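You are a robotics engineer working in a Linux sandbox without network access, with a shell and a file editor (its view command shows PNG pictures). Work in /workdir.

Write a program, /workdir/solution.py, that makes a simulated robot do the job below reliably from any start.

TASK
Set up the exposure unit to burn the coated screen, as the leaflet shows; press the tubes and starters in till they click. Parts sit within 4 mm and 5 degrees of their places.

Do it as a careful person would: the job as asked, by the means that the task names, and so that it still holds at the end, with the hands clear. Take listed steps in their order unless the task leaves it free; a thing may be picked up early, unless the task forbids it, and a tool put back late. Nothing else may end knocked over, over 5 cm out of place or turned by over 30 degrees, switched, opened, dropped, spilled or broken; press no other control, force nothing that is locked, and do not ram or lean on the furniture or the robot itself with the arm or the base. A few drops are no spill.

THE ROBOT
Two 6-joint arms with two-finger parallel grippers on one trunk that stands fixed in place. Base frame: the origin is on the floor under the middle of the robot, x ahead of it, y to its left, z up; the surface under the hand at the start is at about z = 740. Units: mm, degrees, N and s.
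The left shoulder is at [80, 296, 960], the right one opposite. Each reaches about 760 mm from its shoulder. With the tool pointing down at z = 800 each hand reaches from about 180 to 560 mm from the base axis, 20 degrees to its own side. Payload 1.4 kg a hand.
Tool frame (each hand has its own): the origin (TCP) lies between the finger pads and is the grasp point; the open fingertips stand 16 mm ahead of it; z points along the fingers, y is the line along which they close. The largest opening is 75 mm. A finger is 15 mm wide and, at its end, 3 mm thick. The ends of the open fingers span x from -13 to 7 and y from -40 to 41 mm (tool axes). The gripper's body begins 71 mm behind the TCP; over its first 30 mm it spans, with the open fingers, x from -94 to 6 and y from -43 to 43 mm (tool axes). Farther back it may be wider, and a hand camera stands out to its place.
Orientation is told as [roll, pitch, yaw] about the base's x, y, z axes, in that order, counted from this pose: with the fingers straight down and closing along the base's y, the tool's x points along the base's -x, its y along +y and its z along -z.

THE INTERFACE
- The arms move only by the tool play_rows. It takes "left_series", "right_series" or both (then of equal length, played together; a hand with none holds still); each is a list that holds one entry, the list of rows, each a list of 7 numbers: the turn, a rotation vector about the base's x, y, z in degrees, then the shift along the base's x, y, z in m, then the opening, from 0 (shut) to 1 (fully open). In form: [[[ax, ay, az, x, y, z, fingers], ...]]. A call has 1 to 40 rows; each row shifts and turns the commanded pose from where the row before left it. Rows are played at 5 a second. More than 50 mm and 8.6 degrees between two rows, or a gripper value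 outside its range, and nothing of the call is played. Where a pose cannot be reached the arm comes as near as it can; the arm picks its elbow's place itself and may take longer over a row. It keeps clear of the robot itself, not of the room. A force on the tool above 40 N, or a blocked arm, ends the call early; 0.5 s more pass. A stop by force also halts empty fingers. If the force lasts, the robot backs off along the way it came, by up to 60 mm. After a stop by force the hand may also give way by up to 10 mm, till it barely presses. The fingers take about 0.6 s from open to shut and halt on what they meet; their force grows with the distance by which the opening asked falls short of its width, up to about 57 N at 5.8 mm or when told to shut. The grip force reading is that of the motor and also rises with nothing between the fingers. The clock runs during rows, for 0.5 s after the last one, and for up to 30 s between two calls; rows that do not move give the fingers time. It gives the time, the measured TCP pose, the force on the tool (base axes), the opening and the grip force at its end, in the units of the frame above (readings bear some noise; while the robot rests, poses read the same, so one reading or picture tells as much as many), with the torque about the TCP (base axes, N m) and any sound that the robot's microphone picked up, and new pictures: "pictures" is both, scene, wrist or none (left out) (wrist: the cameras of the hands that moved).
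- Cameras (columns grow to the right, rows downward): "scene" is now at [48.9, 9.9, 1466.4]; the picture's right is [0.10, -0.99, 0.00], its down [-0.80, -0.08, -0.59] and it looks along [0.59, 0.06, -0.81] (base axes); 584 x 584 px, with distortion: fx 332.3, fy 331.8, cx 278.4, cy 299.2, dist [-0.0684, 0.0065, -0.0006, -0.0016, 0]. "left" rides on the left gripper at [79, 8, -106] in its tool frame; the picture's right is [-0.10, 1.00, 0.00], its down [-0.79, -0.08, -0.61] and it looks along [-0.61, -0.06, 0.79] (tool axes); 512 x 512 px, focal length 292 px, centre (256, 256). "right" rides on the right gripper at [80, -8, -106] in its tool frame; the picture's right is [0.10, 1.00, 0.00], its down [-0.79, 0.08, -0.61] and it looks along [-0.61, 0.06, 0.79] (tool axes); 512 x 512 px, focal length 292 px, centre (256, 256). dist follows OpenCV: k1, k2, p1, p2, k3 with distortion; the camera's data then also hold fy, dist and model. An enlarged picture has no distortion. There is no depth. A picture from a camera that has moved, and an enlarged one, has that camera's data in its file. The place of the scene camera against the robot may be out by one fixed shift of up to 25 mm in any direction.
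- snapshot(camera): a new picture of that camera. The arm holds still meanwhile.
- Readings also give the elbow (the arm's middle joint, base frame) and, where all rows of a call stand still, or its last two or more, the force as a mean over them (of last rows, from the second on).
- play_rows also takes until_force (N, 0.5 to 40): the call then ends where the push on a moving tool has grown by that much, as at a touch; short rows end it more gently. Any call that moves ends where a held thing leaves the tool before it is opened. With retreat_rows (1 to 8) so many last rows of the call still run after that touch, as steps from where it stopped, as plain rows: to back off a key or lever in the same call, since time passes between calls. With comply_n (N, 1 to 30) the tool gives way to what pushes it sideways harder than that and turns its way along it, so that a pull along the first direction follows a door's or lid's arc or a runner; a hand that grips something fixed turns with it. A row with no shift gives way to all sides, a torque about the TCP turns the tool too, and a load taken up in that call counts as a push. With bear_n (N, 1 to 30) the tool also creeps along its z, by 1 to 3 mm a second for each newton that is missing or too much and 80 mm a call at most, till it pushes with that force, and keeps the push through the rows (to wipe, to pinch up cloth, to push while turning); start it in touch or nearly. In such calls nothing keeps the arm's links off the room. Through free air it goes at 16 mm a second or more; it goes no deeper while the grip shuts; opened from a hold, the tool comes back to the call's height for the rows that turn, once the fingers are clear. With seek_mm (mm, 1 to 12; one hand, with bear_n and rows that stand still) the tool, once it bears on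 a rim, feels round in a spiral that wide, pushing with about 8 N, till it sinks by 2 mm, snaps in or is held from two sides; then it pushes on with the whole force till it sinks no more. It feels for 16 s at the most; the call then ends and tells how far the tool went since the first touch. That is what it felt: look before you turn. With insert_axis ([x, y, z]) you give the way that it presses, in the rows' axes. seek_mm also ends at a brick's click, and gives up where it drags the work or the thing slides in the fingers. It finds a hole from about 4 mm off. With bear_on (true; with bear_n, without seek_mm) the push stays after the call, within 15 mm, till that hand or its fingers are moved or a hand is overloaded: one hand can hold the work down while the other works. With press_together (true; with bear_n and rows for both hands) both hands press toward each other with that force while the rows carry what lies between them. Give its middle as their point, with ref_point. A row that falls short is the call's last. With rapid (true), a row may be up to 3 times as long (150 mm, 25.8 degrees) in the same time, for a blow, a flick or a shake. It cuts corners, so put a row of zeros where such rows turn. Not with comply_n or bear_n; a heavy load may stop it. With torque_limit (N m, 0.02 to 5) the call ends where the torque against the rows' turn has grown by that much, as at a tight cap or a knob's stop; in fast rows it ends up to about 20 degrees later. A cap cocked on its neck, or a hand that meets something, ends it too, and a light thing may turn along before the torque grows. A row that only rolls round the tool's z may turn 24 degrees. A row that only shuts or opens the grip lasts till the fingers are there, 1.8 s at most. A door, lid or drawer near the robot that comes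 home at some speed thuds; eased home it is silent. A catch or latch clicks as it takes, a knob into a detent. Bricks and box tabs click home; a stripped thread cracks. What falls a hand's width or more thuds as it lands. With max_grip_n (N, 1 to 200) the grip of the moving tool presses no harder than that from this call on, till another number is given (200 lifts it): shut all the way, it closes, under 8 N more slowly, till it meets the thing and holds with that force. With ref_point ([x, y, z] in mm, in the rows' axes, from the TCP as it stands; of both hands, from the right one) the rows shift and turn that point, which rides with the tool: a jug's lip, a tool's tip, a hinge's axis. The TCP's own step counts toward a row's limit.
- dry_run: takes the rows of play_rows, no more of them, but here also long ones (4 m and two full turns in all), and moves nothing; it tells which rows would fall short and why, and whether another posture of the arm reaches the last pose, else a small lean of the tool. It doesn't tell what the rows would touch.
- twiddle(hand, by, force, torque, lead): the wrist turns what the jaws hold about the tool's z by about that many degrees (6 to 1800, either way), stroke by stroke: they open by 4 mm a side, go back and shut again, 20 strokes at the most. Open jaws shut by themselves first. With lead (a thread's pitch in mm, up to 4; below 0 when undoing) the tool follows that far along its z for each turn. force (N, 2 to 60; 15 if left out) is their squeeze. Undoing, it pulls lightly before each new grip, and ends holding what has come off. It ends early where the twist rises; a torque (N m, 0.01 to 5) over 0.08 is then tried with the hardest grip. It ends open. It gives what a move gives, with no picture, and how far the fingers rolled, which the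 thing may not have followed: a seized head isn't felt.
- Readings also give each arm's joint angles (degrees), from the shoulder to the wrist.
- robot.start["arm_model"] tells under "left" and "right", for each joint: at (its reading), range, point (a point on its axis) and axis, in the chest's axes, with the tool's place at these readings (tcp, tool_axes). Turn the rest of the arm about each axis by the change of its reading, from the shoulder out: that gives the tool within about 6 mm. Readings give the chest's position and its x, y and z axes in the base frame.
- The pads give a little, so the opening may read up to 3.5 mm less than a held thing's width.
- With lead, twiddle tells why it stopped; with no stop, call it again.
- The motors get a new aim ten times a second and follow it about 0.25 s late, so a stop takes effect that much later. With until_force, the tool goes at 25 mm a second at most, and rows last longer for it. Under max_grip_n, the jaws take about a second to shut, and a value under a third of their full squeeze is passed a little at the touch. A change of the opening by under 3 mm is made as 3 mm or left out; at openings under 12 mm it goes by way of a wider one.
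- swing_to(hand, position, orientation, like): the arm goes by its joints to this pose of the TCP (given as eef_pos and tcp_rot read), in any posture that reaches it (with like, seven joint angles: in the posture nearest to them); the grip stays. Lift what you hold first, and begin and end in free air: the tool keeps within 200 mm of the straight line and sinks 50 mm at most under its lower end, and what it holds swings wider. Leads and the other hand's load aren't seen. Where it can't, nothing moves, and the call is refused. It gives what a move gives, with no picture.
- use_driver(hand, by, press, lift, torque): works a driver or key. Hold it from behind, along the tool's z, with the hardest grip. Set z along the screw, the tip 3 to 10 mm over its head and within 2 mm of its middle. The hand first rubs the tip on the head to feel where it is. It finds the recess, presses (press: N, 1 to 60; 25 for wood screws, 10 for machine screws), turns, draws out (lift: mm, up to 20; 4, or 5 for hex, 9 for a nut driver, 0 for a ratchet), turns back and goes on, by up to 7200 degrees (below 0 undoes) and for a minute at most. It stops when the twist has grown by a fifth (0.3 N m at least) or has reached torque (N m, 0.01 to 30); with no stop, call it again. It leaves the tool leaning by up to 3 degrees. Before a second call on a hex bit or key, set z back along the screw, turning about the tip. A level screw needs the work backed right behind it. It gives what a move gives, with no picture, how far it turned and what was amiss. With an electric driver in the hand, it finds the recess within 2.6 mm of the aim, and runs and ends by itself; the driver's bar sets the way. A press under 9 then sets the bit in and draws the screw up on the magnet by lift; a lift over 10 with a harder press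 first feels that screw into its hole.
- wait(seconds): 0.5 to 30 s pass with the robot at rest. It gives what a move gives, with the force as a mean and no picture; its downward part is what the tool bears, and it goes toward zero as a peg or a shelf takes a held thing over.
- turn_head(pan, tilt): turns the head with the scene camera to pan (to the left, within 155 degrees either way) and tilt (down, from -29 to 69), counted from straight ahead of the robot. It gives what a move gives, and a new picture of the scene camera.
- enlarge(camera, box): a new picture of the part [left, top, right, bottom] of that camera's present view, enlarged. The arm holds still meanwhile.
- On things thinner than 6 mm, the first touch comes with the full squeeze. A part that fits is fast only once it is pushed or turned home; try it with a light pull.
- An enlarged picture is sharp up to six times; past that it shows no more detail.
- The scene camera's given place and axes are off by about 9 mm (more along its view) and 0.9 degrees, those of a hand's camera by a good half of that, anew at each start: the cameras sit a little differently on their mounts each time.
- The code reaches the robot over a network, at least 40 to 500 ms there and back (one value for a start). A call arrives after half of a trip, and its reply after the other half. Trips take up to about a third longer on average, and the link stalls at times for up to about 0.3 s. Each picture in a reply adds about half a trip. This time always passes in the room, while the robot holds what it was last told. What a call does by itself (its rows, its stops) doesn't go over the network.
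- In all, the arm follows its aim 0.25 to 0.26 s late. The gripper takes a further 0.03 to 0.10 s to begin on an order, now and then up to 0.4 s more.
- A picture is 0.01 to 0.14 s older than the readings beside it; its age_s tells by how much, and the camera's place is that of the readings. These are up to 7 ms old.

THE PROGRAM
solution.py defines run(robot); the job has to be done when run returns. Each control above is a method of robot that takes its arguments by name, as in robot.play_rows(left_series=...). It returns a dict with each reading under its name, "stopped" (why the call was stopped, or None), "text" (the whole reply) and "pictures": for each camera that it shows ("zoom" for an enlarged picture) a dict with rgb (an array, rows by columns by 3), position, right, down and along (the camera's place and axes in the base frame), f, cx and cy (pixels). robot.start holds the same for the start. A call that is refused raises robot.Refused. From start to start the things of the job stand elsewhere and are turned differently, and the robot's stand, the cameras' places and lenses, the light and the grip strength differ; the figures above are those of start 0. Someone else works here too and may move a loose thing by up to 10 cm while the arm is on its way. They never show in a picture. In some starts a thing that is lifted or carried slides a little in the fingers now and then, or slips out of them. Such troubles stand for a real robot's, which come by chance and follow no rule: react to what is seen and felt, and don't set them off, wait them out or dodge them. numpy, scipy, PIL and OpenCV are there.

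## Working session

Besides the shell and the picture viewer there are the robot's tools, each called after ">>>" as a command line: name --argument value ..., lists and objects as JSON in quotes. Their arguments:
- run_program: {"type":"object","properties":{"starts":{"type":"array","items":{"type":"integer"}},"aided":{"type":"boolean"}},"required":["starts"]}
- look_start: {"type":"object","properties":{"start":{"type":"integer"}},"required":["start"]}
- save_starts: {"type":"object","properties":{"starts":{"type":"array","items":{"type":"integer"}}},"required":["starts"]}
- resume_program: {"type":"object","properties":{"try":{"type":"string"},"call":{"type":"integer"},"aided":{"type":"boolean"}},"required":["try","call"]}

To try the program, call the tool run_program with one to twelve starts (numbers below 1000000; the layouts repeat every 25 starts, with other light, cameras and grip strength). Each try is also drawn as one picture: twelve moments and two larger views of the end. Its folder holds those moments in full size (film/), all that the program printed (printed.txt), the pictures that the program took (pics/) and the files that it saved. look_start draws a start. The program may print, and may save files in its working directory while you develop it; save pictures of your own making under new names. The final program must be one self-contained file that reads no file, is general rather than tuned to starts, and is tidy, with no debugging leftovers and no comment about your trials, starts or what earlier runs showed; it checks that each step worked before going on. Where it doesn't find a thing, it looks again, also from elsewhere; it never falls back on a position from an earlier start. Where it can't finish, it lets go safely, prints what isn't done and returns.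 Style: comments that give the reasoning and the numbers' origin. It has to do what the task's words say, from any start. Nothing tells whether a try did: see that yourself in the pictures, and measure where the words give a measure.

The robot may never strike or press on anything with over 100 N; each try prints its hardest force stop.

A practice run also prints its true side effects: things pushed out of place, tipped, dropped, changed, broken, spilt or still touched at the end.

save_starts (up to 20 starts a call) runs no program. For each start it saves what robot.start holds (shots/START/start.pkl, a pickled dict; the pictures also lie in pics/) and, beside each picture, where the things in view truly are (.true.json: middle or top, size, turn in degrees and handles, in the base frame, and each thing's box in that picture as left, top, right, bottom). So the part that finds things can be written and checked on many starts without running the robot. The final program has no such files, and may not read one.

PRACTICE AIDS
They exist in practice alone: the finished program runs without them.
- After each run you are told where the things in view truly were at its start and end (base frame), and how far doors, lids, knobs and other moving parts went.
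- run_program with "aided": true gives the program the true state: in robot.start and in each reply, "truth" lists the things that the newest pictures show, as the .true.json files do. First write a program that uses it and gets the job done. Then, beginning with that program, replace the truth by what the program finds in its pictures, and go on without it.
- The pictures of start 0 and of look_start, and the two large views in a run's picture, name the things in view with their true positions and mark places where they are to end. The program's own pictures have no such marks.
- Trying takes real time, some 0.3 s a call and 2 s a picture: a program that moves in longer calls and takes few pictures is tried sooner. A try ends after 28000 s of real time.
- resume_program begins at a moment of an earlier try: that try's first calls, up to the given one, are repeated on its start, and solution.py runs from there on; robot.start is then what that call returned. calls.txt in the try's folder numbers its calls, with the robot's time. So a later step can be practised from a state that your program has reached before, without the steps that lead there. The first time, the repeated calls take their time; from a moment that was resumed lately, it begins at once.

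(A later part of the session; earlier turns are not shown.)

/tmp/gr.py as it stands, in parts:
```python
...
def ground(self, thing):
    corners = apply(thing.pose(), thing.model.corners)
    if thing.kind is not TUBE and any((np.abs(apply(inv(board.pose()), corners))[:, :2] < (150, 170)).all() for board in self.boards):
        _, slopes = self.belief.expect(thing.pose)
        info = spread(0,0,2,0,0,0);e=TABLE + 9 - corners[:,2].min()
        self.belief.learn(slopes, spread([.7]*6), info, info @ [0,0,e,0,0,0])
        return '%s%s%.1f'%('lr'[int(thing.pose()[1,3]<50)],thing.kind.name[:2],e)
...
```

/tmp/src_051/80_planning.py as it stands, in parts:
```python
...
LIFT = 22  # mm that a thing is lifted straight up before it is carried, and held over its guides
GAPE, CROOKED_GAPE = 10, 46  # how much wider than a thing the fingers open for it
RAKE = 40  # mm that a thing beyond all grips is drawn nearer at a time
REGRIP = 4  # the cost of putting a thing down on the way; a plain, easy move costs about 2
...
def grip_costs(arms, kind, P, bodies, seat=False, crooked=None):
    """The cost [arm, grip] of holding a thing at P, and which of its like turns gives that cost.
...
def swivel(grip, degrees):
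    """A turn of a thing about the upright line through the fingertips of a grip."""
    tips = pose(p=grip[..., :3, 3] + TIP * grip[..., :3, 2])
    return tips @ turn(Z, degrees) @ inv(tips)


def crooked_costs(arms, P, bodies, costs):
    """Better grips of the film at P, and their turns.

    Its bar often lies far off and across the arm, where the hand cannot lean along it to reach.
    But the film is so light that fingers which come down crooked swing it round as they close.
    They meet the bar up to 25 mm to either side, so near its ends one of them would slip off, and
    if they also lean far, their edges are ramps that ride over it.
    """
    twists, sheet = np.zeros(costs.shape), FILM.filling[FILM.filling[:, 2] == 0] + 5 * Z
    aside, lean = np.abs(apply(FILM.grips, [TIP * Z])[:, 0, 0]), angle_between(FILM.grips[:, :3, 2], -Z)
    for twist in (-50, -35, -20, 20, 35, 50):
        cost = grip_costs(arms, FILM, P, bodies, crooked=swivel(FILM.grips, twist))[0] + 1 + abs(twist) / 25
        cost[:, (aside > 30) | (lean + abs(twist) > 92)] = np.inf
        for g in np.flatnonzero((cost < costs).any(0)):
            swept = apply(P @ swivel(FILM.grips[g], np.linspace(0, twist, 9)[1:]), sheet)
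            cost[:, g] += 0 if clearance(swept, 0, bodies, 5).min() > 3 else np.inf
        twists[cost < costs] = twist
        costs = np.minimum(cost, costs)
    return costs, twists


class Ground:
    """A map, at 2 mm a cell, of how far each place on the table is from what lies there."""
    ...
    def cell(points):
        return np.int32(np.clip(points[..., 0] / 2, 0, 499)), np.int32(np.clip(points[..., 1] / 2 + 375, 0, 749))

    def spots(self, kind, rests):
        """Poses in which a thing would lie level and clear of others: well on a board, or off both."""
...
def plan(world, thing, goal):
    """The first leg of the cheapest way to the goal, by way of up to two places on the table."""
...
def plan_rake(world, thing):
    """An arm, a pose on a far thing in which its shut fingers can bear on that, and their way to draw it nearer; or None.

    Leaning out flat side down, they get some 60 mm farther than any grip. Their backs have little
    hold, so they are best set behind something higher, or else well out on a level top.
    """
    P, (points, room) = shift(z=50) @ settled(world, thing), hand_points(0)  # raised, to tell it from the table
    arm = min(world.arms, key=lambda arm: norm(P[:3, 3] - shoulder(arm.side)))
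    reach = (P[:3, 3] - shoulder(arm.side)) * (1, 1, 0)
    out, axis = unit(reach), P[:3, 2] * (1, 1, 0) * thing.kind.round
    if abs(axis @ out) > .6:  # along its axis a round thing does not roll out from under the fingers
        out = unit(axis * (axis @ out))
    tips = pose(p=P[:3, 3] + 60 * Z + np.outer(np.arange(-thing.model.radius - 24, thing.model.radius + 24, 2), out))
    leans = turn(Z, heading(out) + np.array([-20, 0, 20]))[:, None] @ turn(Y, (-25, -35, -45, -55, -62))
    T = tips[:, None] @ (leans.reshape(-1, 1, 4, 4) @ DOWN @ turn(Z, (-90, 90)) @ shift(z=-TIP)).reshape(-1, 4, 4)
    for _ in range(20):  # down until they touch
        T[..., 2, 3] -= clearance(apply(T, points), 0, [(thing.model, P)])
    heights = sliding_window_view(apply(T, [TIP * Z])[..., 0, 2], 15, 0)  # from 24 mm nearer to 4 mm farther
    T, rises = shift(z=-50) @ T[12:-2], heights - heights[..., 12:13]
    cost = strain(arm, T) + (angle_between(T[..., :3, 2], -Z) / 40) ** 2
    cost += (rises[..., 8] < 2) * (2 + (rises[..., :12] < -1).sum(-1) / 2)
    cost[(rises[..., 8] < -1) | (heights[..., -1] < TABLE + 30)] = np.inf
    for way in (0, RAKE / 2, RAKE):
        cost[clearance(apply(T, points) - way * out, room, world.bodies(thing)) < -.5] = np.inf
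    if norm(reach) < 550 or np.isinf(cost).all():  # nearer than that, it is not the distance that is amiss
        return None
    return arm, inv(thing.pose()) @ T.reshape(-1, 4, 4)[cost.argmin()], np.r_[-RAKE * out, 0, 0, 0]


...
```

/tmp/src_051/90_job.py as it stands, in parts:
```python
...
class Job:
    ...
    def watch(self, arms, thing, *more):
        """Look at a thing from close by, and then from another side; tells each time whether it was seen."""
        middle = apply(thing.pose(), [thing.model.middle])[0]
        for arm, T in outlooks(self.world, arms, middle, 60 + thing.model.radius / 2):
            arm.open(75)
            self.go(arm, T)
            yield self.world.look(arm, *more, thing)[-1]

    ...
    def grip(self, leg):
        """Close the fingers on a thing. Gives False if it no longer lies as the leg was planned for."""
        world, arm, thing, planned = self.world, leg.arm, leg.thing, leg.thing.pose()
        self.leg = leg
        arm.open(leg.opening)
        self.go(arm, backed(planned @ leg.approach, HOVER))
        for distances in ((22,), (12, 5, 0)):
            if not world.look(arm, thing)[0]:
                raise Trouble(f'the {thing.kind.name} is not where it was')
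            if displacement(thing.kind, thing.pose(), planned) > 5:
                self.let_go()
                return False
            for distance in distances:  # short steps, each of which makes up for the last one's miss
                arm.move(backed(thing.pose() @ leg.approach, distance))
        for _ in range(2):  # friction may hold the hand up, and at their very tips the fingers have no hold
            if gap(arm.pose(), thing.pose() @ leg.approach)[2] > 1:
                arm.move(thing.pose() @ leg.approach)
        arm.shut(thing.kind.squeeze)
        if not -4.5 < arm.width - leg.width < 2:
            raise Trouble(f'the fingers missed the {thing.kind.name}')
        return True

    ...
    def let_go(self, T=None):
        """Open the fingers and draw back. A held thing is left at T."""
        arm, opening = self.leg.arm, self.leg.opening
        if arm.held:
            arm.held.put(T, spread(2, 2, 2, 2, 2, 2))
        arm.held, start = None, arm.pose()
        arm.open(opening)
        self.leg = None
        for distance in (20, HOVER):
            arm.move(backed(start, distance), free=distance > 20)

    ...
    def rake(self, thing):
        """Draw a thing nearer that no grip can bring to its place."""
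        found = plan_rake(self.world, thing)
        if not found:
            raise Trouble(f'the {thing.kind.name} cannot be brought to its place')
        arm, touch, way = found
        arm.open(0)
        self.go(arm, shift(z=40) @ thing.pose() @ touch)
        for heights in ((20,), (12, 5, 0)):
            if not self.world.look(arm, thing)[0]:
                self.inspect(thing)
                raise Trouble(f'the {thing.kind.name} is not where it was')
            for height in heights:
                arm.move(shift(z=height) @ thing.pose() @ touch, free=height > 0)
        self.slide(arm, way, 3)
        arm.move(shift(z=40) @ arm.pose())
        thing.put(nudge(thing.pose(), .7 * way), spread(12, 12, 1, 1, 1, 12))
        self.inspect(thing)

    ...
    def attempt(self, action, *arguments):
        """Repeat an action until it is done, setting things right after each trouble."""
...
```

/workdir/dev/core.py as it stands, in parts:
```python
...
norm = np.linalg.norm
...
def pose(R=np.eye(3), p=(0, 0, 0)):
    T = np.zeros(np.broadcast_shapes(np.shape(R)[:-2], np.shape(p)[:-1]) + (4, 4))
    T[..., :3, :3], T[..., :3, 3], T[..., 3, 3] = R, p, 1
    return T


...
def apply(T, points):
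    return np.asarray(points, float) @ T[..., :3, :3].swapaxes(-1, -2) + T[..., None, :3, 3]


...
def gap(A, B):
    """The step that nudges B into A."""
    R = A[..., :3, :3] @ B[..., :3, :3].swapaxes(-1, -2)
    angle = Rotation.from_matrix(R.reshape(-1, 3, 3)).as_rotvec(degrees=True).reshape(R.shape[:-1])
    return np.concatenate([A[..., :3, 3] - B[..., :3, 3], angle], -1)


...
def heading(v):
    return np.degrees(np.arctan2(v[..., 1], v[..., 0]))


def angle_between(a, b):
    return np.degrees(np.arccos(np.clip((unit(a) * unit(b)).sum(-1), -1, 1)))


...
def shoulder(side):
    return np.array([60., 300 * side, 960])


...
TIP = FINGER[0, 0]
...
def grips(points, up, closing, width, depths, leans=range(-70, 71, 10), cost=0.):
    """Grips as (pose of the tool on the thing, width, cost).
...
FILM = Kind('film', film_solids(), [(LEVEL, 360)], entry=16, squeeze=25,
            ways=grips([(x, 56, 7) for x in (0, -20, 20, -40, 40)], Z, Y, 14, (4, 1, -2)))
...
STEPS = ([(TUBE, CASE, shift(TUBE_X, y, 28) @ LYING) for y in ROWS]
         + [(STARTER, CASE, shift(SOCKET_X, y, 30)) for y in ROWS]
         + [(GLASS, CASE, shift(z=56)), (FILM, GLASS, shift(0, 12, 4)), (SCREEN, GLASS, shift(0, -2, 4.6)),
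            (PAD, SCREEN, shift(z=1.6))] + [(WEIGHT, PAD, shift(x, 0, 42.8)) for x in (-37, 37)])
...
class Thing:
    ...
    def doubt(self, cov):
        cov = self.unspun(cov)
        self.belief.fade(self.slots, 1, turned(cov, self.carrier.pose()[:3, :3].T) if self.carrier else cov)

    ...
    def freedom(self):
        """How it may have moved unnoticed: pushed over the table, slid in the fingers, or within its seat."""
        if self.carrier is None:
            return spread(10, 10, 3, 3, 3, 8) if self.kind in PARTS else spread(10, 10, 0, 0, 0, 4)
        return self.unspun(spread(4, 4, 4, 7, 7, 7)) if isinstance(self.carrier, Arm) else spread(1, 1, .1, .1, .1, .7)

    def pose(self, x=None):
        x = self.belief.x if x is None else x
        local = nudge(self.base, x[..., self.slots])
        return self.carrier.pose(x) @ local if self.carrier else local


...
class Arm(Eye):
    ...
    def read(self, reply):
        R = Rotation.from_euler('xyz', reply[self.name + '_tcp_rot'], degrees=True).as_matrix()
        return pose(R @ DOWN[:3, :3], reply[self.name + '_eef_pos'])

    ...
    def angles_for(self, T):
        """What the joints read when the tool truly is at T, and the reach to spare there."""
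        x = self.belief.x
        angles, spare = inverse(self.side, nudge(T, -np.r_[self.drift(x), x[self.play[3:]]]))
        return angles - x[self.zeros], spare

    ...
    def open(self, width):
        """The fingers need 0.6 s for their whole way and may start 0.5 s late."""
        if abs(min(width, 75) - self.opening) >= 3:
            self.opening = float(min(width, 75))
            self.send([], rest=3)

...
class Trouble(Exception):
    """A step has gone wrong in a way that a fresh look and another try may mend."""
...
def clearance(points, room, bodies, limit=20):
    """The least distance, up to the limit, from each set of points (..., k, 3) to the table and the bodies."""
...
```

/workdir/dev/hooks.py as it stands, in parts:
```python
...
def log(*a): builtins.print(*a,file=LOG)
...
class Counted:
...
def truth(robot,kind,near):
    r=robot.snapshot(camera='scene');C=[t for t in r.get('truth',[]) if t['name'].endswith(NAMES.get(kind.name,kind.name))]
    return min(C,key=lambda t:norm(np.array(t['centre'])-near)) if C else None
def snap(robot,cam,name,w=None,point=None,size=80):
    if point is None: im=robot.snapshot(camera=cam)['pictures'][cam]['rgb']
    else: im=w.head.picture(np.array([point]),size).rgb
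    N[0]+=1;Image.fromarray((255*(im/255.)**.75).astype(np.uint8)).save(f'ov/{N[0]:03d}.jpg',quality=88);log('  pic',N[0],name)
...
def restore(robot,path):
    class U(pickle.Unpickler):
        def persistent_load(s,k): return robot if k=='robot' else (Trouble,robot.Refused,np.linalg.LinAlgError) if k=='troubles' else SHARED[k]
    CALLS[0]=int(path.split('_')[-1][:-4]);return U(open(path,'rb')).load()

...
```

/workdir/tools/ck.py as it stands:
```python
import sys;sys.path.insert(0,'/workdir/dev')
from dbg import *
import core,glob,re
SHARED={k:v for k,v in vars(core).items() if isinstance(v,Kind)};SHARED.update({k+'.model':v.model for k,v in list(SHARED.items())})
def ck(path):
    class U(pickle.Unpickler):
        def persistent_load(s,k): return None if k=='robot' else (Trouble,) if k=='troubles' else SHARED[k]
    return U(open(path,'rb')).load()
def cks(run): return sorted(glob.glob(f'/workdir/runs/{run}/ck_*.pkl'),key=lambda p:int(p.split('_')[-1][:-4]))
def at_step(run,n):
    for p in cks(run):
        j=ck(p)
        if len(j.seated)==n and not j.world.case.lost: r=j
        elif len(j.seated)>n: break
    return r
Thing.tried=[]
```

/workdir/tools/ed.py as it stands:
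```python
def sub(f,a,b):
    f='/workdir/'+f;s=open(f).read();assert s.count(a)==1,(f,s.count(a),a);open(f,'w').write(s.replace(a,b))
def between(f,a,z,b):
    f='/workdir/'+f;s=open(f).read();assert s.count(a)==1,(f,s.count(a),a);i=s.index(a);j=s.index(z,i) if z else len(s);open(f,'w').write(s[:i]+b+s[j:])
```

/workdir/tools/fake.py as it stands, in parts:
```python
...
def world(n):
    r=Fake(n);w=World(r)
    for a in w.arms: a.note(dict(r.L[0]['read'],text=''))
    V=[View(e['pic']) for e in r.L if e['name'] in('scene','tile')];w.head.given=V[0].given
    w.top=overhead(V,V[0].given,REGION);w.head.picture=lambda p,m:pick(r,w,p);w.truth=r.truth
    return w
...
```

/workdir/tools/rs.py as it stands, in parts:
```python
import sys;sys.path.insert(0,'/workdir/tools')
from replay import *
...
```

```bash
cd /workdir && cat > /tmp/e.py <<'E'
import sys;sys.path.insert(0,"/workdir/tools");from ed import *
f='src/80_planning.py'
sub(f,"cost[:, g] += 0 if clearance(swept, 0, bodies, 5).min() > 3 else np.inf","cost[:, g] += 15 * (clearance(swept, 0, bodies, 5).min() < 3)")
f='src/90_job.py'
sub(f,"if not -4.5 < arm.width - leg.width < 2:","if not -4.5 < arm.width - leg.width < 2 + leg.opening - leg.width - GAPE:")
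E
python /tmp/e.py && python tools/build.py && cat > solution.py <<'E'
import sys;sys.path.insert(0,'/workdir/dev')
import hooks,core
from hooks import *
def run(robot):
    robot=Counted(robot);job=restore(robot,'/workdir/runs/052_start111/ck_490.pkl')
    _g=Job.grip
    def grip(job,leg):
        T=leg.thing.pose()@leg.approach
        log('GRIP',leg.grip,'at',apply(leg.hold,[TIP*Z]).round(),'lean %.0f'%angle_between(T[:3,2],-Z),'twist',gap(leg.approach,leg.hold)[5].round(),'xz',T[2,0].round(2))
        try: return _g(job,leg)
        finally:
            snap(robot,'right','grip');snap(robot,'scene','grip',job.world,leg.thing.pose()[:3,3],110);t=truth(robot,FILM,leg.thing.pose()[:3,3]);log('TRUTH',t)
    Job.grip=grip
    try: job.attempt(job.advance)
    except Trouble as t: print('Giving up',t)
    print('seated',len(job.seated))
E
```

```text
1965 lines
```

>>> resume_program --try "052_start111" --call 490 --aided true

```text
start 111: the program ran to its end; ended at 867 s after 79 calls; force stops 0; side effects: none; picture: runs/054_start111/film.png
truly, at the start (base frame, mm): exposure case middle [627.0, -7.0, 772.0], turned -180.0 degrees; glass plate middle [652.0, 316.0, 764.0], turned -90.0 degrees; film positive middle [650.0, -243.0, 755.0], turned -96.0 degrees; coated screen middle [453.0, 454.0, 759.0], turned -76.0 degrees; pressure pad middle [651.0, -419.0, 772.0], turned -127.0 degrees; steel weight middle [487.0, 327.0, 767.0], turned -177.0 degrees; steel weight middle [421.0, 200.0, 767.0], turned -97.0 degrees; lamp tube middle [436.0, -247.0, 761.0], turned -90.0 degrees; lamp starter middle [443.0, -399.0, 759.0], turned 75.0 degrees; lamp tube middle [485.0, -208.0, 760.0], turned -83.0 degrees; lamp starter middle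 [393.0, -438.0, 755.0], turned 168.0 degrees; lamp tube middle [532.0, -246.0, 761.0], turned -90.0 degrees; lamp starter middle [480.0, -358.0, 759.0], turned 90.0 degrees; glass board middle [577.0, 317.0, 744.0], turned -90.0 degrees; lamp board middle [577.0, -311.0, 750.0], turned -90.0 degrees
truly, at the end (base frame, mm): exposure case middle [504.0, -25.0, 772.0], turned 179.0 degrees; glass plate middle [504.0, -26.0, 811.0], turned 178.0 degrees; film positive middle [504.0, -38.0, 806.0], turned 177.0 degrees; coated screen middle [453.0, 454.0, 759.0], turned -76.0 degrees; pressure pad middle [648.0, -420.0, 772.0], turned -127.0 degrees; steel weight middle [487.0, 327.0, 767.0], turned -177.0 degrees; steel weight middle [421.0, 200.0, 767.0], turned -97.0 degrees; lamp tube middle [528.0, -27.0, 768.0], turned 179.0 degrees; lamp starter middle [426.0, -25.0, 770.0], turned -116.0 degrees; lamp tube middle [529.0, 18.0, 768.0], turned 178.0 degrees; lamp starter middle [427.0, 20.0, 770.0], turned -115.0 degrees; lamp tube middle [527.0, -72.0, 768.0], turned 179.0 degrees; lamp starter middle [425.0, -70.0, 770.0], turned 166.0 degrees; lamp board middle [574.0, -311.0, 750.0], turned -89.0 degrees; glass board middle [577.0, 317.0, 744.0], turned -90.0 degrees
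Trying again: the fingers missed the film
Trying again: the fingers missed the film
seated 8
```

```bash
cd /workdir && grep -E "GRIP|TRUTH|pic|grip|look.*film|rake| w (0\.|1[0-9]|[2-4][0-9]\.)" runs/054_start111/log.txt | cut -c1-230 | head -50; ls runs/054_start111/ov | tr '\n' ' '
```

```text
GRIP 157 at [[-19.  56.   9.]] lean 39 twist -50.0 xz -0.63
>> grip Leg(right 29.5 last=True lean 40) c490 14:39:28
  look1 right film True sc [0.84] n 356 innov [ 2.4 -1.7 -0.   0.4 -0.3 -0.1] moved [ 1.2 -0.8 -0.   0.2 -0.1 -0.1]
  look2 right film True sc [0.87] n 434 innov [ 0.9  1.3 -0.   0.2 -0.1  0.1] moved [ 0.3  0.5 -0.   0.1 -0.1  0. ]
    r c500 t776 at [ 661.4 -239.   771.7] lag [-7.2  0.6 -9.5] [ 0.3  0.5  0.5  0.8 -0.8 -0.1] sp17 F [0. 0. 2.] w 0.0
!! grip Trouble('the fingers missed the film') 
  pic 3 grip
  pic 4 grip
TRUTH {'name': 'film positive', 'centre': [610.0, -258.0, 755.0], 'size': [120.0, 126.0, 13.0], 'yaw': -87.0, 'tilt': 0, 'foot_top_z': [749.0, 762.0]}
    r c504 t778 at [ 662.1 -238.4  771.9] lag [-3.6  3.1 -2.2] [ 0.4 -0.6  1.5 -0.5 -0.4 -0.4] sp17 F [ 1. -0.  1.] w 0.0
  look6 right film True sc [0.84] n 335 innov [10.  -8.   0.  -0.2  0.1 -3.3] moved [ 9.8 -7.8  0.  -0.2  0.1 -3.4]
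GRIP 157 at [[-19.  56.   9.]] lean 39 twist -50.0 xz -0.64
>> grip Leg(right 35.8 last=True lean 40) c514 14:39:51
  look8 right film True sc [0.81] n 350 innov [ 2.9  0.2  0.2  0.3 -0.2  0.1] moved [ 1.5  0.2  0.1  0.1 -0.1  0. ]
  look9 right film True sc [0.84] n 489 innov [ 0.9  2.4 -0.3  0.  -0.   0.1] moved [ 0.3  0.8 -0.2  0.1 -0.   0.1]
    r c523 t808 at [ 675.8 -248.7  771.6] lag [-7.9  1.8 -9.6] [ 0.3 -0.4  2.3 -0.3 -0.6 -0.3] sp7 F [-1.  0.  2.] w 0.0
!! grip Trouble('the fingers missed the film') 
  pic 10 grip
  pic 11 grip
TRUTH {'name': 'film positive', 'centre': [620.0, -249.0, 755.0], 'size': [120.0, 126.0, 13.0], 'yaw': -103.0, 'tilt': 0, 'foot_top_z': [749.0, 762.0]}
    r c527 t809 at [ 677.6 -247.5  772.1] lag [-2.9  3.5 -1. ] [ 0.4 -1.6  3.5 -1.8 -0.3 -0.2] sp6 F [10. -1.  0.] w 0.0
  look13 right film True sc [0.15, 0.88] n 369 innov [  7.4  11.5  -0.   -0.3   0.1 -16.5] moved [  7.2  11.3  -0.   -0.3   0.1 -16.5]
GRIP 247 at [[21. 56.  9.]] lean 40 twist -50.0 xz -0.64
>> grip Leg(right 13.0 last=True lean 40) c537 14:40:12
  look15 right film True sc [0.84] n 432 innov [ 1.   0.3 -0.3  0.1 -0.3  0.1] moved [ 0.6  0.2 -0.1  0.1 -0.2  0.1]
  look16 right film True sc [0.85] n 477 innov [ 0.3  2.1 -0.5 -0.1 -0.1  0. ] moved [ 0.1  0.7 -0.1  0.1 -0.   0. ]
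    r c546 t840 at [ 671.7 -290.5  764.7] lag [-5.2  3.8 -2.7] [ 0.3 -0.5  1.4 -0.  -0.2 -0.5] sp24 F [ 0. -0.  1.] w 13.4
<< grip True
  pic 17 grip
  pic 18 grip
TRUTH {'name': 'film positive', 'centre': [680.0, -224.0, 755.0], 'size': [120.0, 126.0, 13.0], 'yaw': -155.0, 'tilt': 0, 'foot_top_z': [749.0, 762.0]}
    r c550 t841 at [ 665.9 -290.9  771.1] lag [ 4.2  4.4 14.9] [ 0.5 -2.1  1.5 -1.2 -0.5 -0.5] sp22 F [ 5.  0. -3.] w 13.4
    r c551 t842 at [ 673.8 -290.5  802.7] lag [1.2 4.4 9. ] [ 0.4 -1.   0.2  0.  -0.2 -0.5] sp23 F [ 6. -1. -2.] w 13.4
  look19 right film True sc [0.75, 0.77] n 373 innov [ 9.4  2.6  0.6 -0.1 -0.4 -0.6] moved [ 8.9  2.1  0.8 -0.2 -0.4 -0.6]
    r c553 t848 at [466.6 -99.4 856.9] lag [1.2 4.5 1.7] [ 0.6  0.4 -0.8  0.4 -0.6 -0.7] sp161 F [-3. -1.  1.] w 13.4
  look20 right film True sc [0.74, 0.76] n 305 innov [ 1.5 -0.5 -0.6  0.2 -0.2 -0. ] moved [ 0.4 -0.3 -0.2  0.  -0.  -0. ]
    r c555 t850 at [ 466.6 -100.4  840.8] lag [2.7 6.1 4.3] [ 0.6  0.2 -1.2  0.4 -0.6 -0.8] sp161 F [-4. -3. -1.] w 13.4
  look21 right film True sc [0.76, 0.77] n 300 innov [ 0.9  0.2 -0.2  0.   0.1  0. ] moved [ 0.2  0.  -0.  -0.   0.  -0. ]
    r c557 t851 at [468.3 -98.4 839.8] lag [2.3 6.4 4. ] [ 0.7  0.1 -0.8 -0.  -0.5 -0.6] sp160 F [-2. -2. -0.] w 13.4
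    r c558 t852 at [470.4 -96.  834.1] lag [-0.2  4.4  0.5] [ 0.6  0.2 -0.2 -0.2 -0.4 -0.4] sp162 F [-0. -0.  0.] w 13.4
    r c559 t853 at [471.9 -95.3 831.3] lag [-1.6  3.7 -1.5] [ 0.6  0.3 -0.1 -0.  -0.3 -0.3] sp162 F [-1. -0.  2.] w 13.4
    r c560 t854 at [474.6 -93.7 831. ] lag [-4.2  2.2 -6. ] [ 0.5  0.6  0.3 -0.2 -0.1 -0.2] sp162 F [0. 1. 3.] w 13.4
    r c561 t856 at [468.7 -98.  831.2] lag [-5.9  0.1 -2.9] [ 0.3  0.1  0.   1.3  0.1 -0.2] sp166 F [-2. -1.  1.] w 13.4
    r c562 t858 at [464.6 -97.3 828.4] lag [-4.8  2.1  0.2] [ 0.6 -0.2  0.   1.  -0.4 -0.7] sp164 F [3. 2. 0.] w 13.4
    r c563 t860 at [ 465.9 -101.3  823.1] lag [-0.7  1.6  2.1] [ 0.1 -0.2 -0.4  0.7  0.4  0.5] sp168 F [-3. -1.  0.] w 13.4
    r c564 t863 at [464.2 -96.7 816.8] lag [-9.3  0.8 -2.3] [ 0.7 -0.2  0.4  1.7 -0.2 -1. ] sp163 F [ 6.  2. -1.] w 13.4
    r c565 t864 at [465.  -97.3 816. ] lag [-3.9  1.7 -0.7] [ 0.6 -0.2  0.4  0.3 -0.4 -0.6] sp164 F [0. 0. 0.] w 13.4
  look22 right film True sc [0.8, 0.81] n 302 innov [ 0.8  0.2  0.1  0.1 -0.1 -1. ] moved [ 0.5  0.2  0.1  0.1 -0.1 -1. ]
001.jpg 002.jpg 003.jpg 004.jpg 005.jpg 006.jpg 007.jpg 008.jpg 009.jpg 010.jpg 011.jpg 012.jpg 013.jpg 014.jpg 015.jpg 016.jpg 017.jpg 018.jpg 019.jpg 020.jpg 021.jpg 022.jpg 
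```

```bash
cd /workdir && cat > /tmp/e.py <<'E'
import sys;sys.path.insert(0,"/workdir/tools");from ed import *
f='src/80_planning.py'
sub(f,"GAPE, CROOKED_GAPE = 10, 46  #","GAPE, CROOKED_GAPE = 10, 61  #")
between(f,'''    They meet the bar up to 25 mm''','''        for g in np.flatnonzero((cost < costs).any(0)):''','''    They meet the bar up to 25 mm to either side, so near its ends one of them would slip off, and
    if they lean far or stay high, their edges are ramps that ride over it. So they may when the
    sheet meets something as it swings, but even then they turn it some of the way.
    """
    twists, sheet = np.zeros(costs.shape), FILM.filling[FILM.filling[:, 2] == 0] + 5 * Z
    (aside, _, height), lean = np.abs(apply(FILM.grips, [TIP * Z])[:, 0].T), angle_between(FILM.grips[:, :3, 2], -Z)
    for twist in (-50, -35, -20, 20, 35, 50):
        cost = grip_costs(arms, FILM, P, bodies, crooked=swivel(FILM.grips, twist))[0] + 1 + abs(twist) / 25
        cost[:, (aside > 30) | (height > 7) | (lean + abs(twist) > 92)] = np.inf
''')
sub(f,'''    tips = pose(p=P[:3, 3] + 60 * Z''','''    ground = Ground(world, thing)  # it is to stop 18 mm short of other things, for the film needs that room to swing
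    length = np.clip(RAKE - 18 + ground.free[ground.cell(apply(P, thing.kind.filling) - RAKE * out)].min(), RAKE / 2, RAKE)
    tips = pose(p=P[:3, 3] + 60 * Z''')
sub(f,"for way in (0, RAKE / 2, RAKE):","for way in (0, length / 2, length):")
sub(f,"np.r_[-RAKE * out, 0, 0, 0]","np.r_[-length * out, 0, 0, 0]")
sub(f,"RAKE = 40  # mm that a thing beyond all grips is drawn nearer at a time","RAKE = 40  # mm at most that a thing beyond all grips is drawn nearer at a time")
f='src/90_job.py'
sub(f,"if not -4.5 < arm.width - leg.width < 2 + leg.opening - leg.width - GAPE:","if not -4.5 < arm.width - leg.width < 2:")
E
python /tmp/e.py; sed -n '/^def crooked_costs/,/^class Ground/p' src/80_planning.py; cat tools/ed.py; python tools/build.py; cat > tools/filmplan.py <<'E'
import sys;sys.path.insert(0,'/workdir/tools')
from ck import *
for run in sys.argv[1:]:
    if run.endswith('pkl'): j=ck(run)
    else: j=at_step(run,7)
    w=j.world;th=next(t for t in w.parts if t.kind is FILM);P=th.pose();th.tried=[]
    leg=plan(w,th,j.seated[-1].pose()@STEPS[7][2])
    print(run,P[:3,3].round(),heading(P[:3,0]).round(),end=' ')
    if leg is None: r=plan_rake(w,th);print('rake',r and r[2]);continue
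    T=P@leg.approach;print(leg.arm.name,'%.1f'%leg.cost,leg.last,'at',apply(leg.hold,[TIP*Z]).round(),'lean %.0f'%angle_between(T[:3,2],-Z),'twist',gap(leg.approach,leg.hold)[5].round(),'xz',T[2,0].round(2),'spare %.0f'%leg.arm.angles_for(T)[1])
E
python tools/filmplan.py runs/052_start111/ck_445.pkl runs/052_start111/ck_490.pkl 048_start{15,16,17,18,19,20,21,23,24,86}
```

```text
def crooked_costs(arms, P, bodies, costs):
    """Better grips of the film at P, and their turns.

    Its bar often lies far off and across the arm, where the hand cannot lean along it to reach.
    But the film is so light that fingers which come down crooked swing it round as they close.
    They meet the bar up to 25 mm to either side, so near its ends one of them would slip off, and
    if they lean far or stay high, their edges are ramps that ride over it. So they may when the
    sheet meets something as it swings, but even then they turn it some of the way.
    """
    twists, sheet = np.zeros(costs.shape), FILM.filling[FILM.filling[:, 2] == 0] + 5 * Z
    (aside, _, height), lean = np.abs(apply(FILM.grips, [TIP * Z])[:, 0].T), angle_between(FILM.grips[:, :3, 2], -Z)
    for twist in (-50, -35, -20, 20, 35, 50):
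        cost = grip_costs(arms, FILM, P, bodies, crooked=swivel(FILM.grips, twist))[0] + 1 + abs(twist) / 25
        cost[:, (aside > 30) | (height > 7) | (lean + abs(twist) > 92)] = np.inf
        for g in np.flatnonzero((cost < costs).any(0)):
            swept = apply(P @ swivel(FILM.grips[g], np.linspace(0, twist, 9)[1:]), sheet)
            cost[:, g] += 15 * (clearance(swept, 0, bodies, 5).min() < 3)
        twists[cost < costs] = twist
        costs = np.minimum(cost, costs)
    return costs, twists


class Ground:
def sub(f,a,b):
    f='/workdir/'+f;s=open(f).read();assert s.count(a)==1,(f,s.count(a),a);open(f,'w').write(s.replace(a,b))
def between(f,a,z,b):
    f='/workdir/'+f;s=open(f).read();assert s.count(a)==1,(f,s.count(a),a);i=s.index(a);j=s.index(z,i) if z else len(s);open(f,'w').write(s[:i]+b+s[j:])
1968 lines
runs/052_start111/ck_445.pkl [ 653. -245.  748.] -96.0 rake [-19.91  -1.84   0.     0.     0.     0.  ]
runs/052_start111/ck_490.pkl [ 607. -260.  748.] -85.0 right 31.4 True at [[-21.  56.   6.]] lean 39 twist -50.0 xz -0.63 spare 17
048_start15 [ 663. -252.  748.] -96.0 rake [-36.67  -2.92   0.     0.     0.     0.  ]
048_start16 [ 572. -218.  748.] 93.0 right 4.3 True at [[-1. 56.  9.]] lean 30 twist 0.0 xz -0.5 spare 62
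048_start17 [ 593. -217.  748.] -42.0 right 14.0 False at [[-41.  56.   9.]] lean 30 twist 0.0 xz -0.5 spare 25
048_start18 [ 613. -266.  749.] 41.0 right 11.6 False at [[-1. 56.  9.]] lean 20 twist 0.0 xz -0.34 spare 50
048_start19 [ 551. -194.  750.] -98.0 right 15.1 False at [[-0. 56.  6.]] lean 29 twist -35.0 xz -0.49 spare 36
048_start20 [ 538. -344.  749.] 10.0 right 6.1 True at [[ 0. 56.  6.]] lean 0 twist 50.0 xz -0.01 spare 86
048_start21 [ 601. -182.  747.] -85.0 right 15.9 True at [[21. 56.  6.]] lean 39 twist 50.0 xz -0.64 spare 20
048_start23 [ 555. -242.  748.] -129.0 right 10.8 False at [[ 1. 56.  9.]] lean 30 twist 0.0 xz -0.5 spare 44
048_start24 [ 613. -235.  750.] 34.0 right 3.2 True at [[-41.  56.   9.]] lean 20 twist 0.0 xz -0.34 spare 94
048_start86 [ 650. -245.  747.] -97.0 rake [-19.92  -1.84   0.     0.     0.     0.  ]
```

```bash
cd /workdir && python - <<'E'
import sys;sys.path.insert(0,'/workdir/tools')
from ck import *
for r in ('048_start15','048_start86','048_start19','048_start21','048_start20'):
    print(r,[p.split('_')[-1][:-4] for p in cks(r) if len(ck(p).seated)==7])
E
cat > dev/filmtest.py <<'E'
import sys;sys.path.insert(0,'/workdir/dev')
import hooks,core,glob
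from hooks import *
def pick(robot,paths):
    def d(p):
        j=restore(robot,p);return sum(norm(a.reading[:3,3]-robot.start[a.name+'_eef_pos']) for a in j.world.arms)
    p=min(paths,key=d);log('RESUME',p,d(p));return restore(robot,p)
def run(robot):
    robot=Counted(robot);job=pick(robot,open('/workdir/dev/cks.txt').read().split())
    _g=Job.grip
    def grip(job,leg):
        T=leg.thing.pose()@leg.approach
        log('GRIP',leg.grip,'at',apply(leg.hold,[TIP*Z]).round(),'lean %.0f'%angle_between(T[:3,2],-Z),'twist',gap(leg.approach,leg.hold)[5].round(),'xz',T[2,0].round(2),'P',leg.thing.pose()[:3,3].round(),heading(leg.thing.pose()[:3,0]).round())
        try: return _g(job,leg)
        finally:
            snap(robot,'right','grip');t=truth(robot,FILM,leg.thing.pose()[:3,3]);log('TRUTH',t and (t['centre'],t['yaw'],t['tilt']),'hand moved',gap(leg.arm.pose(),leg.thing.pose()@leg.approach).round(1),'w',leg.arm.width)
    Job.grip=grip
    try: job.attempt(job.advance)
    except Trouble as t: print('Giving up',t)
    print('seated',len(job.seated))
E
cp dev/filmtest.py solution.py
```

```text
048_start15 ['482']
048_start86 ['433']
048_start19 ['428']
048_start21 ['407']
048_start20 ['359']
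```

```bash
cd /workdir && printf '%s\n' /workdir/runs/048_start15/ck_482.pkl /workdir/runs/048_start86/ck_433.pkl /workdir/runs/048_start19/ck_428.pkl /workdir/runs/048_start21/ck_407.pkl /workdir/runs/048_start20/ck_359.pkl /workdir/runs/052_start111/ck_445.pkl /workdir/runs/052_start111/ck_490.pkl > dev/cks.txt
```

```text
(no output)
```

>>> resume_program --try "052_start111" --call 445 --aided true

```text
start 111: the program ran to its end; ended at 829 s after 92 calls; force stops 0; side effects: none; picture: runs/055_start111/film.png
truly, at the start (base frame, mm): exposure case middle [627.0, -7.0, 772.0], turned -180.0 degrees; glass plate middle [652.0, 316.0, 764.0], turned -90.0 degrees; film positive middle [650.0, -243.0, 755.0], turned -96.0 degrees; coated screen middle [453.0, 454.0, 759.0], turned -76.0 degrees; pressure pad middle [651.0, -419.0, 772.0], turned -127.0 degrees; steel weight middle [487.0, 327.0, 767.0], turned -177.0 degrees; steel weight middle [421.0, 200.0, 767.0], turned -97.0 degrees; lamp tube middle [436.0, -247.0, 761.0], turned -90.0 degrees; lamp starter middle [443.0, -399.0, 759.0], turned 75.0 degrees; lamp tube middle [485.0, -208.0, 760.0], turned -83.0 degrees; lamp starter middle [393.0, -438.0, 755.0], turned 168.0 degrees; lamp tube middle [532.0, -246.0, 761.0], turned -90.0 degrees; lamp starter middle [480.0, -358.0, 759.0], turned 90.0 degrees; glass board middle [577.0, 317.0, 744.0], turned -90.0 degrees; lamp board middle [577.0, -311.0, 750.0], turned -90.0 degrees
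truly, at the end (base frame, mm): exposure case middle [504.0, -25.0, 772.0], turned 179.0 degrees; glass plate middle [504.0, -26.0, 811.0], turned 178.0 degrees; film positive middle [505.0, -38.0, 806.0], turned 177.0 degrees; coated screen middle [453.0, 454.0, 759.0], turned -76.0 degrees; pressure pad middle [650.0, -419.0, 772.0], turned -127.0 degrees; steel weight middle [487.0, 327.0, 767.0], turned -177.0 degrees; steel weight middle [421.0, 200.0, 767.0], turned -97.0 degrees; lamp tube middle [528.0, -27.0, 768.0], turned 179.0 degrees; lamp starter middle [426.0, -25.0, 770.0], turned -116.0 degrees; lamp tube middle [529.0, 18.0, 768.0], turned 178.0 degrees; lamp starter middle [427.0, 20.0, 770.0], turned -115.0 degrees; lamp tube middle [527.0, -72.0, 768.0], turned 179.0 degrees; lamp starter middle [425.0, -70.0, 770.0], turned 166.0 degrees; lamp board middle [576.0, -311.0, 750.0], turned -90.0 degrees; glass board middle [577.0, 317.0, 744.0], turned -90.0 degrees
Trying again: the fingers missed the film
seated 8
```

>>> resume_program --try "048_start86" --call 433 --aided true

```text
start 86: the program ran to its end; ended at 928 s after 116 calls; force stops 0; side effects: none; picture: runs/056_start86/film.png
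truly, at the start (base frame, mm): exposure case middle [627.0, -7.0, 772.0], turned -180.0 degrees; glass plate middle [652.0, 316.0, 764.0], turned -90.0 degrees; film positive middle [650.0, -243.0, 755.0], turned -96.0 degrees; coated screen middle [453.0, 454.0, 759.0], turned -76.0 degrees; pressure pad middle [651.0, -419.0, 772.0], turned -127.0 degrees; steel weight middle [487.0, 327.0, 767.0], turned -177.0 degrees; steel weight middle [421.0, 200.0, 767.0], turned -97.0 degrees; lamp tube middle [436.0, -247.0, 761.0], turned -90.0 degrees; lamp starter middle [443.0, -399.0, 759.0], turned 75.0 degrees; lamp tube middle [485.0, -208.0, 760.0], turned -83.0 degrees; lamp starter middle [393.0, -438.0, 755.0], turned 168.0 degrees; lamp tube middle [532.0, -246.0, 761.0], turned -90.0 degrees; lamp starter middle [480.0, -358.0, 759.0], turned 90.0 degrees; glass board middle [577.0, 317.0, 744.0], turned -90.0 degrees; lamp board middle [577.0, -311.0, 750.0], turned -90.0 degrees
truly, at the end (base frame, mm): exposure case middle [530.0, 15.0, 772.0], turned 179.0 degrees; glass plate middle [531.0, 15.0, 811.0], turned 179.0 degrees; film positive middle [533.0, 3.0, 806.0], turned 178.0 degrees; coated screen middle [453.0, 454.0, 759.0], turned -76.0 degrees; pressure pad middle [645.0, -417.0, 772.0], turned -127.0 degrees; steel weight middle [487.0, 327.0, 767.0], turned -177.0 degrees; steel weight middle [421.0, 200.0, 767.0], turned -97.0 degrees; lamp tube middle [554.0, 13.0, 768.0], turned 179.0 degrees; lamp starter middle [451.0, -29.0, 770.0], turned 94.0 degrees; lamp tube middle [555.0, 58.0, 768.0], turned 179.0 degrees; lamp starter middle [453.0, 61.0, 770.0], turned 83.0 degrees; lamp tube middle [553.0, -32.0, 768.0], turned 179.0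 degrees; lamp starter middle [452.0, 16.0, 770.0], turned -58.0 degrees; lamp board middle [571.0, -309.0, 750.0], turned -90.0 degrees; glass board middle [577.0, 317.0, 744.0], turned -90.0 degrees; exposure leaflet middle [902.0, 48.0, 873.0], turned -97.0 degrees
Trying again: the fingers missed the film
seated 8
```

>>> resume_program --try "048_start15" --call 482 --aided true

```text
start 15: the program ran to its end; ended at 833 s after 71 calls; force stops 0; side effects: none; picture: runs/057_start15/film.png
truly, at the start (base frame, mm): exposure case middle [529.0, 8.0, 772.0], turned -101.0 degrees; glass plate middle [726.0, 397.0, 764.0], turned 160.0 degrees; film positive middle [662.0, -249.0, 755.0], turned -96.0 degrees; coated screen middle [480.0, 448.0, 759.0], turned -124.0 degrees; pressure pad middle [726.0, -400.0, 772.0], turned -166.0 degrees; steel weight middle [545.0, 206.0, 767.0], turned -68.0 degrees; steel weight middle [634.0, 244.0, 767.0], turned -74.0 degrees; lamp tube middle [443.0, -237.0, 761.0], turned -96.0 degrees; lamp starter middle [451.0, -556.0, 750.0], turned -76.0 degrees; lamp tube middle [580.0, -390.0, 757.0], turned -91.0 degrees; lamp starter middle [508.0, -452.0, 759.0], turned 112.0 degrees; lamp tube middle [538.0, -247.0, 761.0], turned -96.0 degrees; lamp starter middle [447.0, -393.0, 759.0], turned 172.0 degrees; glass board middle [587.0, 325.0, 744.0], turned -91.0 degrees; lamp board middle [576.0, -316.0, 750.0], turned -96.0 degrees
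truly, at the end (base frame, mm): exposure case middle [472.0, 29.0, 772.0], turned -89.0 degrees; glass plate middle [472.0, 29.0, 811.0], turned -89.0 degrees; film positive middle [484.0, 29.0, 806.0], turned -89.0 degrees; coated screen middle [480.0, 448.0, 759.0], turned -124.0 degrees; pressure pad middle [726.0, -399.0, 772.0], turned -166.0 degrees; steel weight middle [545.0, 206.0, 767.0], turned -68.0 degrees; steel weight middle [634.0, 244.0, 767.0], turned -74.0 degrees; lamp tube middle [428.0, 52.0, 768.0], turned -89.0 degrees; lamp starter middle [475.0, -49.0, 770.0], turned -38.0 degrees; lamp tube middle [518.0, 54.0, 768.0], turned 92.0 degrees; lamp starter middle [520.0, -48.0, 770.0], turned -99.0 degrees; lamp tube middle [473.0, 53.0, 768.0], turned -89.0 degrees; lamp starter middle [430.0, -50.0, 770.0], turned -161.0 degrees; lamp board middle [576.0, -316.0, 750.0], turned -96.0 degrees; glass board middle [587.0, 325.0, 744.0], turned -91.0 degrees; exposure leaflet middle [918.0, 35.0, 873.0], turned -102.0 degrees
seated 8
```

>>> resume_program --try "048_start21" --call 407 --aided true

```text
start 21: the program ran to its end; ended at 681 s after 33 calls; force stops 0; side effects: none; picture: runs/058_start21/film.png
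truly, at the start (base frame, mm): exposure case middle [519.0, 66.0, 772.0], turned 75.0 degrees; glass plate middle [670.0, 439.0, 764.0], turned 165.0 degrees; film positive middle [604.0, -182.0, 755.0], turned -85.0 degrees; coated screen middle [444.0, 486.0, 759.0], turned -36.0 degrees; pressure pad middle [779.0, -303.0, 763.0], turned -99.0 degrees; steel weight middle [425.0, 336.0, 767.0], turned 27.0 degrees; steel weight middle [358.0, 315.0, 767.0], turned 80.0 degrees; lamp tube middle [386.0, -210.0, 761.0], turned -85.0 degrees; lamp starter middle [559.0, -330.0, 759.0], turned -135.0 degrees; lamp tube middle [433.0, -206.0, 761.0], turned -85.0 degrees; lamp starter middle [386.0, -409.0, 759.0], turned -58.0 degrees; lamp tube middle [481.0, -202.0, 761.0], turned -85.0 degrees; lamp starter middle [453.0, -319.0, 759.0], turned 152.0 degrees; lamp board middle [531.0, -263.0, 750.0], turned -85.0 degrees; glass board middle [520.0, 415.0, 744.0], turned -95.0 degrees; folded teal t-shirt middle [555.0, -679.0, 792.0], turned -90.0 degrees
truly, at the end (base frame, mm): exposure case middle [446.0, 108.0, 772.0], turned 100.0 degrees; glass plate middle [446.0, 108.0, 811.0], turned 100.0 degrees; film positive middle [435.0, 106.0, 806.0], turned 100.0 degrees; coated screen middle [444.0, 486.0, 759.0], turned -36.0 degrees; pressure pad middle [788.0, -368.0, 763.0], turned -99.0 degrees; steel weight middle [425.0, 336.0, 767.0], turned 27.0 degrees; steel weight middle [358.0, 315.0, 767.0], turned 80.0 degrees; lamp starter middle [477.0, 193.0, 770.0], turned -94.0 degrees; lamp tube middle [449.0, 84.0, 768.0], turned -80.0 degrees; lamp starter middle [388.0, 177.0, 770.0], turned -110.0 degrees; lamp tube middle [405.0, 77.0, 768.0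], turned 100.0 degrees; lamp starter middle [432.0, 185.0, 770.0], turned 131.0 degrees; glass board middle [520.0, 415.0, 744.0], turned -95.0 degrees; lamp board middle [531.0, -263.0, 750.0], turned -85.0 degrees
seated 8
```

```bash
cd /workdir; for r in runs/05[5-8]_*; do echo $r; grep -E "GRIP|TRUTH|>> rake|!! adv|<< adv" $r/log.txt | cut -c1-200; done
```

```text
runs/055_start111
>> rake film c445 14:54:17
<< advance False
>> rake film c466 14:54:50
<< advance False
GRIP 127 at [[-21.  56.   6.]] lean 39 twist -50.0 xz -0.64 P [ 617. -255.  748.] -88.0
TRUTH ([617.0, -227.0, 755.0], -110.0, 0) hand moved [ 8.3  2.7 10.8  0.8 -1.7  0.6] w 0.0
!! advance Trouble('the fingers missed the film') 
GRIP 217 at [[19. 56.  6.]] lean 40 twist -50.0 xz -0.64 P [ 620. -232.  748.] -109.0
TRUTH ([673.0, -203.0, 755.0], -161.0, 0) hand moved [ 1.5 -0.2 -0.5 -0.3 -0.3 -0.1] w 13.5
<< advance True
runs/056_start86
>> rake film c433 15:09:13
<< advance False
>> rake film c454 15:09:50
<< advance False
>> rake film c474 15:10:22
<< advance False
GRIP 127 at [[-21.  56.   6.]] lean 39 twist -50.0 xz -0.64 P [ 600. -267.  748.] -81.0
TRUTH ([608.0, -255.0, 755.0], -89.0, 0) hand moved [ 9.6  0.2 10.3  0.4 -2.5 -0. ] w 0.3
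!! advance Trouble('the fingers missed the film') 
GRIP 37 at [[-1. 56.  6.]] lean 39 twist -50.0 xz -0.64 P [ 608. -255.  747.] -90.0
TRUTH ([642.0, -201.0, 756.0], -140.0, 0) hand moved [ 3.3 -0.5 -0.2 -0.  -0.2 -0.3] w 12.9
<< advance True
runs/057_start15
>> rake film c482 15:25:18
<< advance False
GRIP 217 at [[19. 56.  6.]] lean 40 twist -50.0 xz -0.64 P [ 625. -257.  749.] -90.0
TRUTH ([664.0, -217.0, 755.0], -140.0, 0) hand moved [ 1.3  0.1 -0.4  0.4 -0.2  0. ] w 13.4
<< advance True
runs/058_start21
GRIP 216 at [[21. 56.  6.]] lean 39 twist 50.0 xz -0.64 P [ 601. -182.  747.] -85.0
TRUTH ([618.0, -236.0, 756.0], -35.0, 0) hand moved [ 0.8 -1.4  0.3 -0.2 -0.5 -0.2] w 13.2
<< advance True
```

```bash
cd /workdir && cat > /tmp/e.py <<'E'
import sys;sys.path.insert(0,"/workdir/tools");from ed import *
f='src/80_planning.py'
sub(f,'''    reach = (P[:3, 3] - shoulder(arm.side)) * (1, 1, 0)
''','''    spots = apply(P, [(-38, 56, 0), (38, 56, 0)] if thing.kind is FILM else [(0, 0, 0)])
    spot = spots[norm(spots - shoulder(arm.side), axis=1).argmin()]  # drawn by its nearer end, a bar turns along the arm
    reach = (spot - shoulder(arm.side)) * (1, 1, 0)
''')
sub(f,"tips = pose(p=P[:3, 3] + 60 * Z","tips = pose(p=spot + 60 * Z")
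f='src/90_job.py'
sub(f,'''        arm, opening = self.leg.arm, self.leg.opening
        if arm.held:''','''        arm = self.leg.arm
        if arm.held:''')
sub(f,"        arm.open(opening)\n","        arm.open(arm.opening or max(arm.width, self.leg.width) + GAPE)\n")
sub(f,'''        if not found:
            raise Trouble(f'the {thing.kind.name} cannot be brought to its place')
''','''        if not found:  # it may have been misjudged, or be gone from there
            thing.doubt(thing.freedom())
            thing.lost = not any(list(self.watch(self.world.arms, thing)))
            raise Trouble(f'the {thing.kind.name} cannot be brought to its place')
''')
E
python /tmp/e.py; python tools/build.py; sed -n '/^def plan_rake/,/^def seats/p' src/80_planning.py; python tools/filmplan.py runs/052_start111/ck_445.pkl runs/052_start111/ck_490.pkl 048_start{15,86}; cat solution.py | head -3
```

```text
1972 lines
def plan_rake(world, thing):
    """An arm, a pose on a far thing in which its shut fingers can bear on that, and their way to draw it nearer; or None.

    Leaning out flat side down, they get some 60 mm farther than any grip. Their backs have little
    hold, so they are best set behind something higher, or else well out on a level top.
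    """
    P, (points, room) = shift(z=50) @ settled(world, thing), hand_points(0)  # raised, to tell it from the table
    arm = min(world.arms, key=lambda arm: norm(P[:3, 3] - shoulder(arm.side)))
    spots = apply(P, [(-38, 56, 0), (38, 56, 0)] if thing.kind is FILM else [(0, 0, 0)])
    spot = spots[norm(spots - shoulder(arm.side), axis=1).argmin()]  # drawn by its nearer end, a bar turns along the arm
    reach = (spot - shoulder(arm.side)) * (1, 1, 0)
    out, axis = unit(reach), P[:3, 2] * (1, 1, 0) * thing.kind.round
    if abs(axis @ out) > .6:  # along its axis a round thing does not roll out from under the fingers
        out = unit(axis * (axis @ out))
    ground = Ground(world, thing)  # it is to stop 18 mm short of other things, for the film needs that room to swing
    length = np.clip(RAKE - 18 + ground.free[ground.cell(apply(P, thing.kind.filling) - RAKE * out)].min(), RAKE / 2, RAKE)
    tips = pose(p=spot + 60 * Z + np.outer(np.arange(-thing.model.radius - 24, thing.model.radius + 24, 2), out))
    leans = turn(Z, heading(out) + np.array([-20, 0, 20]))[:, None] @ turn(Y, (-25, -35, -45, -55, -62))
    T = tips[:, None] @ (leans.reshape(-1, 1, 4, 4) @ DOWN @ turn(Z, (-90, 90)) @ shift(z=-TIP)).reshape(-1, 4, 4)
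    for _ in range(20):  # down until they touch
        T[..., 2, 3] -= clearance(apply(T, points), 0, [(thing.model, P)])
    heights = sliding_window_view(apply(T, [TIP * Z])[..., 0, 2], 15, 0)  # from 24 mm nearer to 4 mm farther
    T, rises = shift(z=-50) @ T[12:-2], heights - heights[..., 12:13]
    cost = strain(arm, T) + (angle_between(T[..., :3, 2], -Z) / 40) ** 2
    cost += (rises[..., 8] < 2) * (2 + (rises[..., :12] < -1).sum(-1) / 2)
    cost[(rises[..., 8] < -1) | (heights[..., -1] < TABLE + 30)] = np.inf
    for way in (0, length / 2, length):
        cost[clearance(apply(T, points) - way * out, room, world.bodies(thing)) < -.5] = np.inf
    if norm(reach) < 550 or np.isinf(cost).all():  # nearer than that, it is not the distance that is amiss
        return None
    return arm, inv(thing.pose()) @ T.reshape(-1, 4, 4)[cost.argmin()], np.r_[-length * out, 0, 0, 0]


def seats(C):
runs/052_start111/ck_445.pkl [ 653. -245.  748.] -96.0 rake [-20.    -0.36   0.     0.     0.     0.  ]
runs/052_start111/ck_490.pkl [ 607. -260.  748.] -85.0 right 31.4 True at [[-21.  56.   6.]] lean 39 twist -50.0 xz -0.63 spare 17
048_start15 [ 663. -252.  748.] -96.0 rake [-36.39  -0.24   0.     0.     0.     0.  ]
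048_start86 [ 650. -245.  747.] -97.0 rake [-20.    -0.32   0.     0.     0.     0.  ]
import sys;sys.path.insert(0,'/workdir/dev')
import hooks,core,glob
from hooks import *
```

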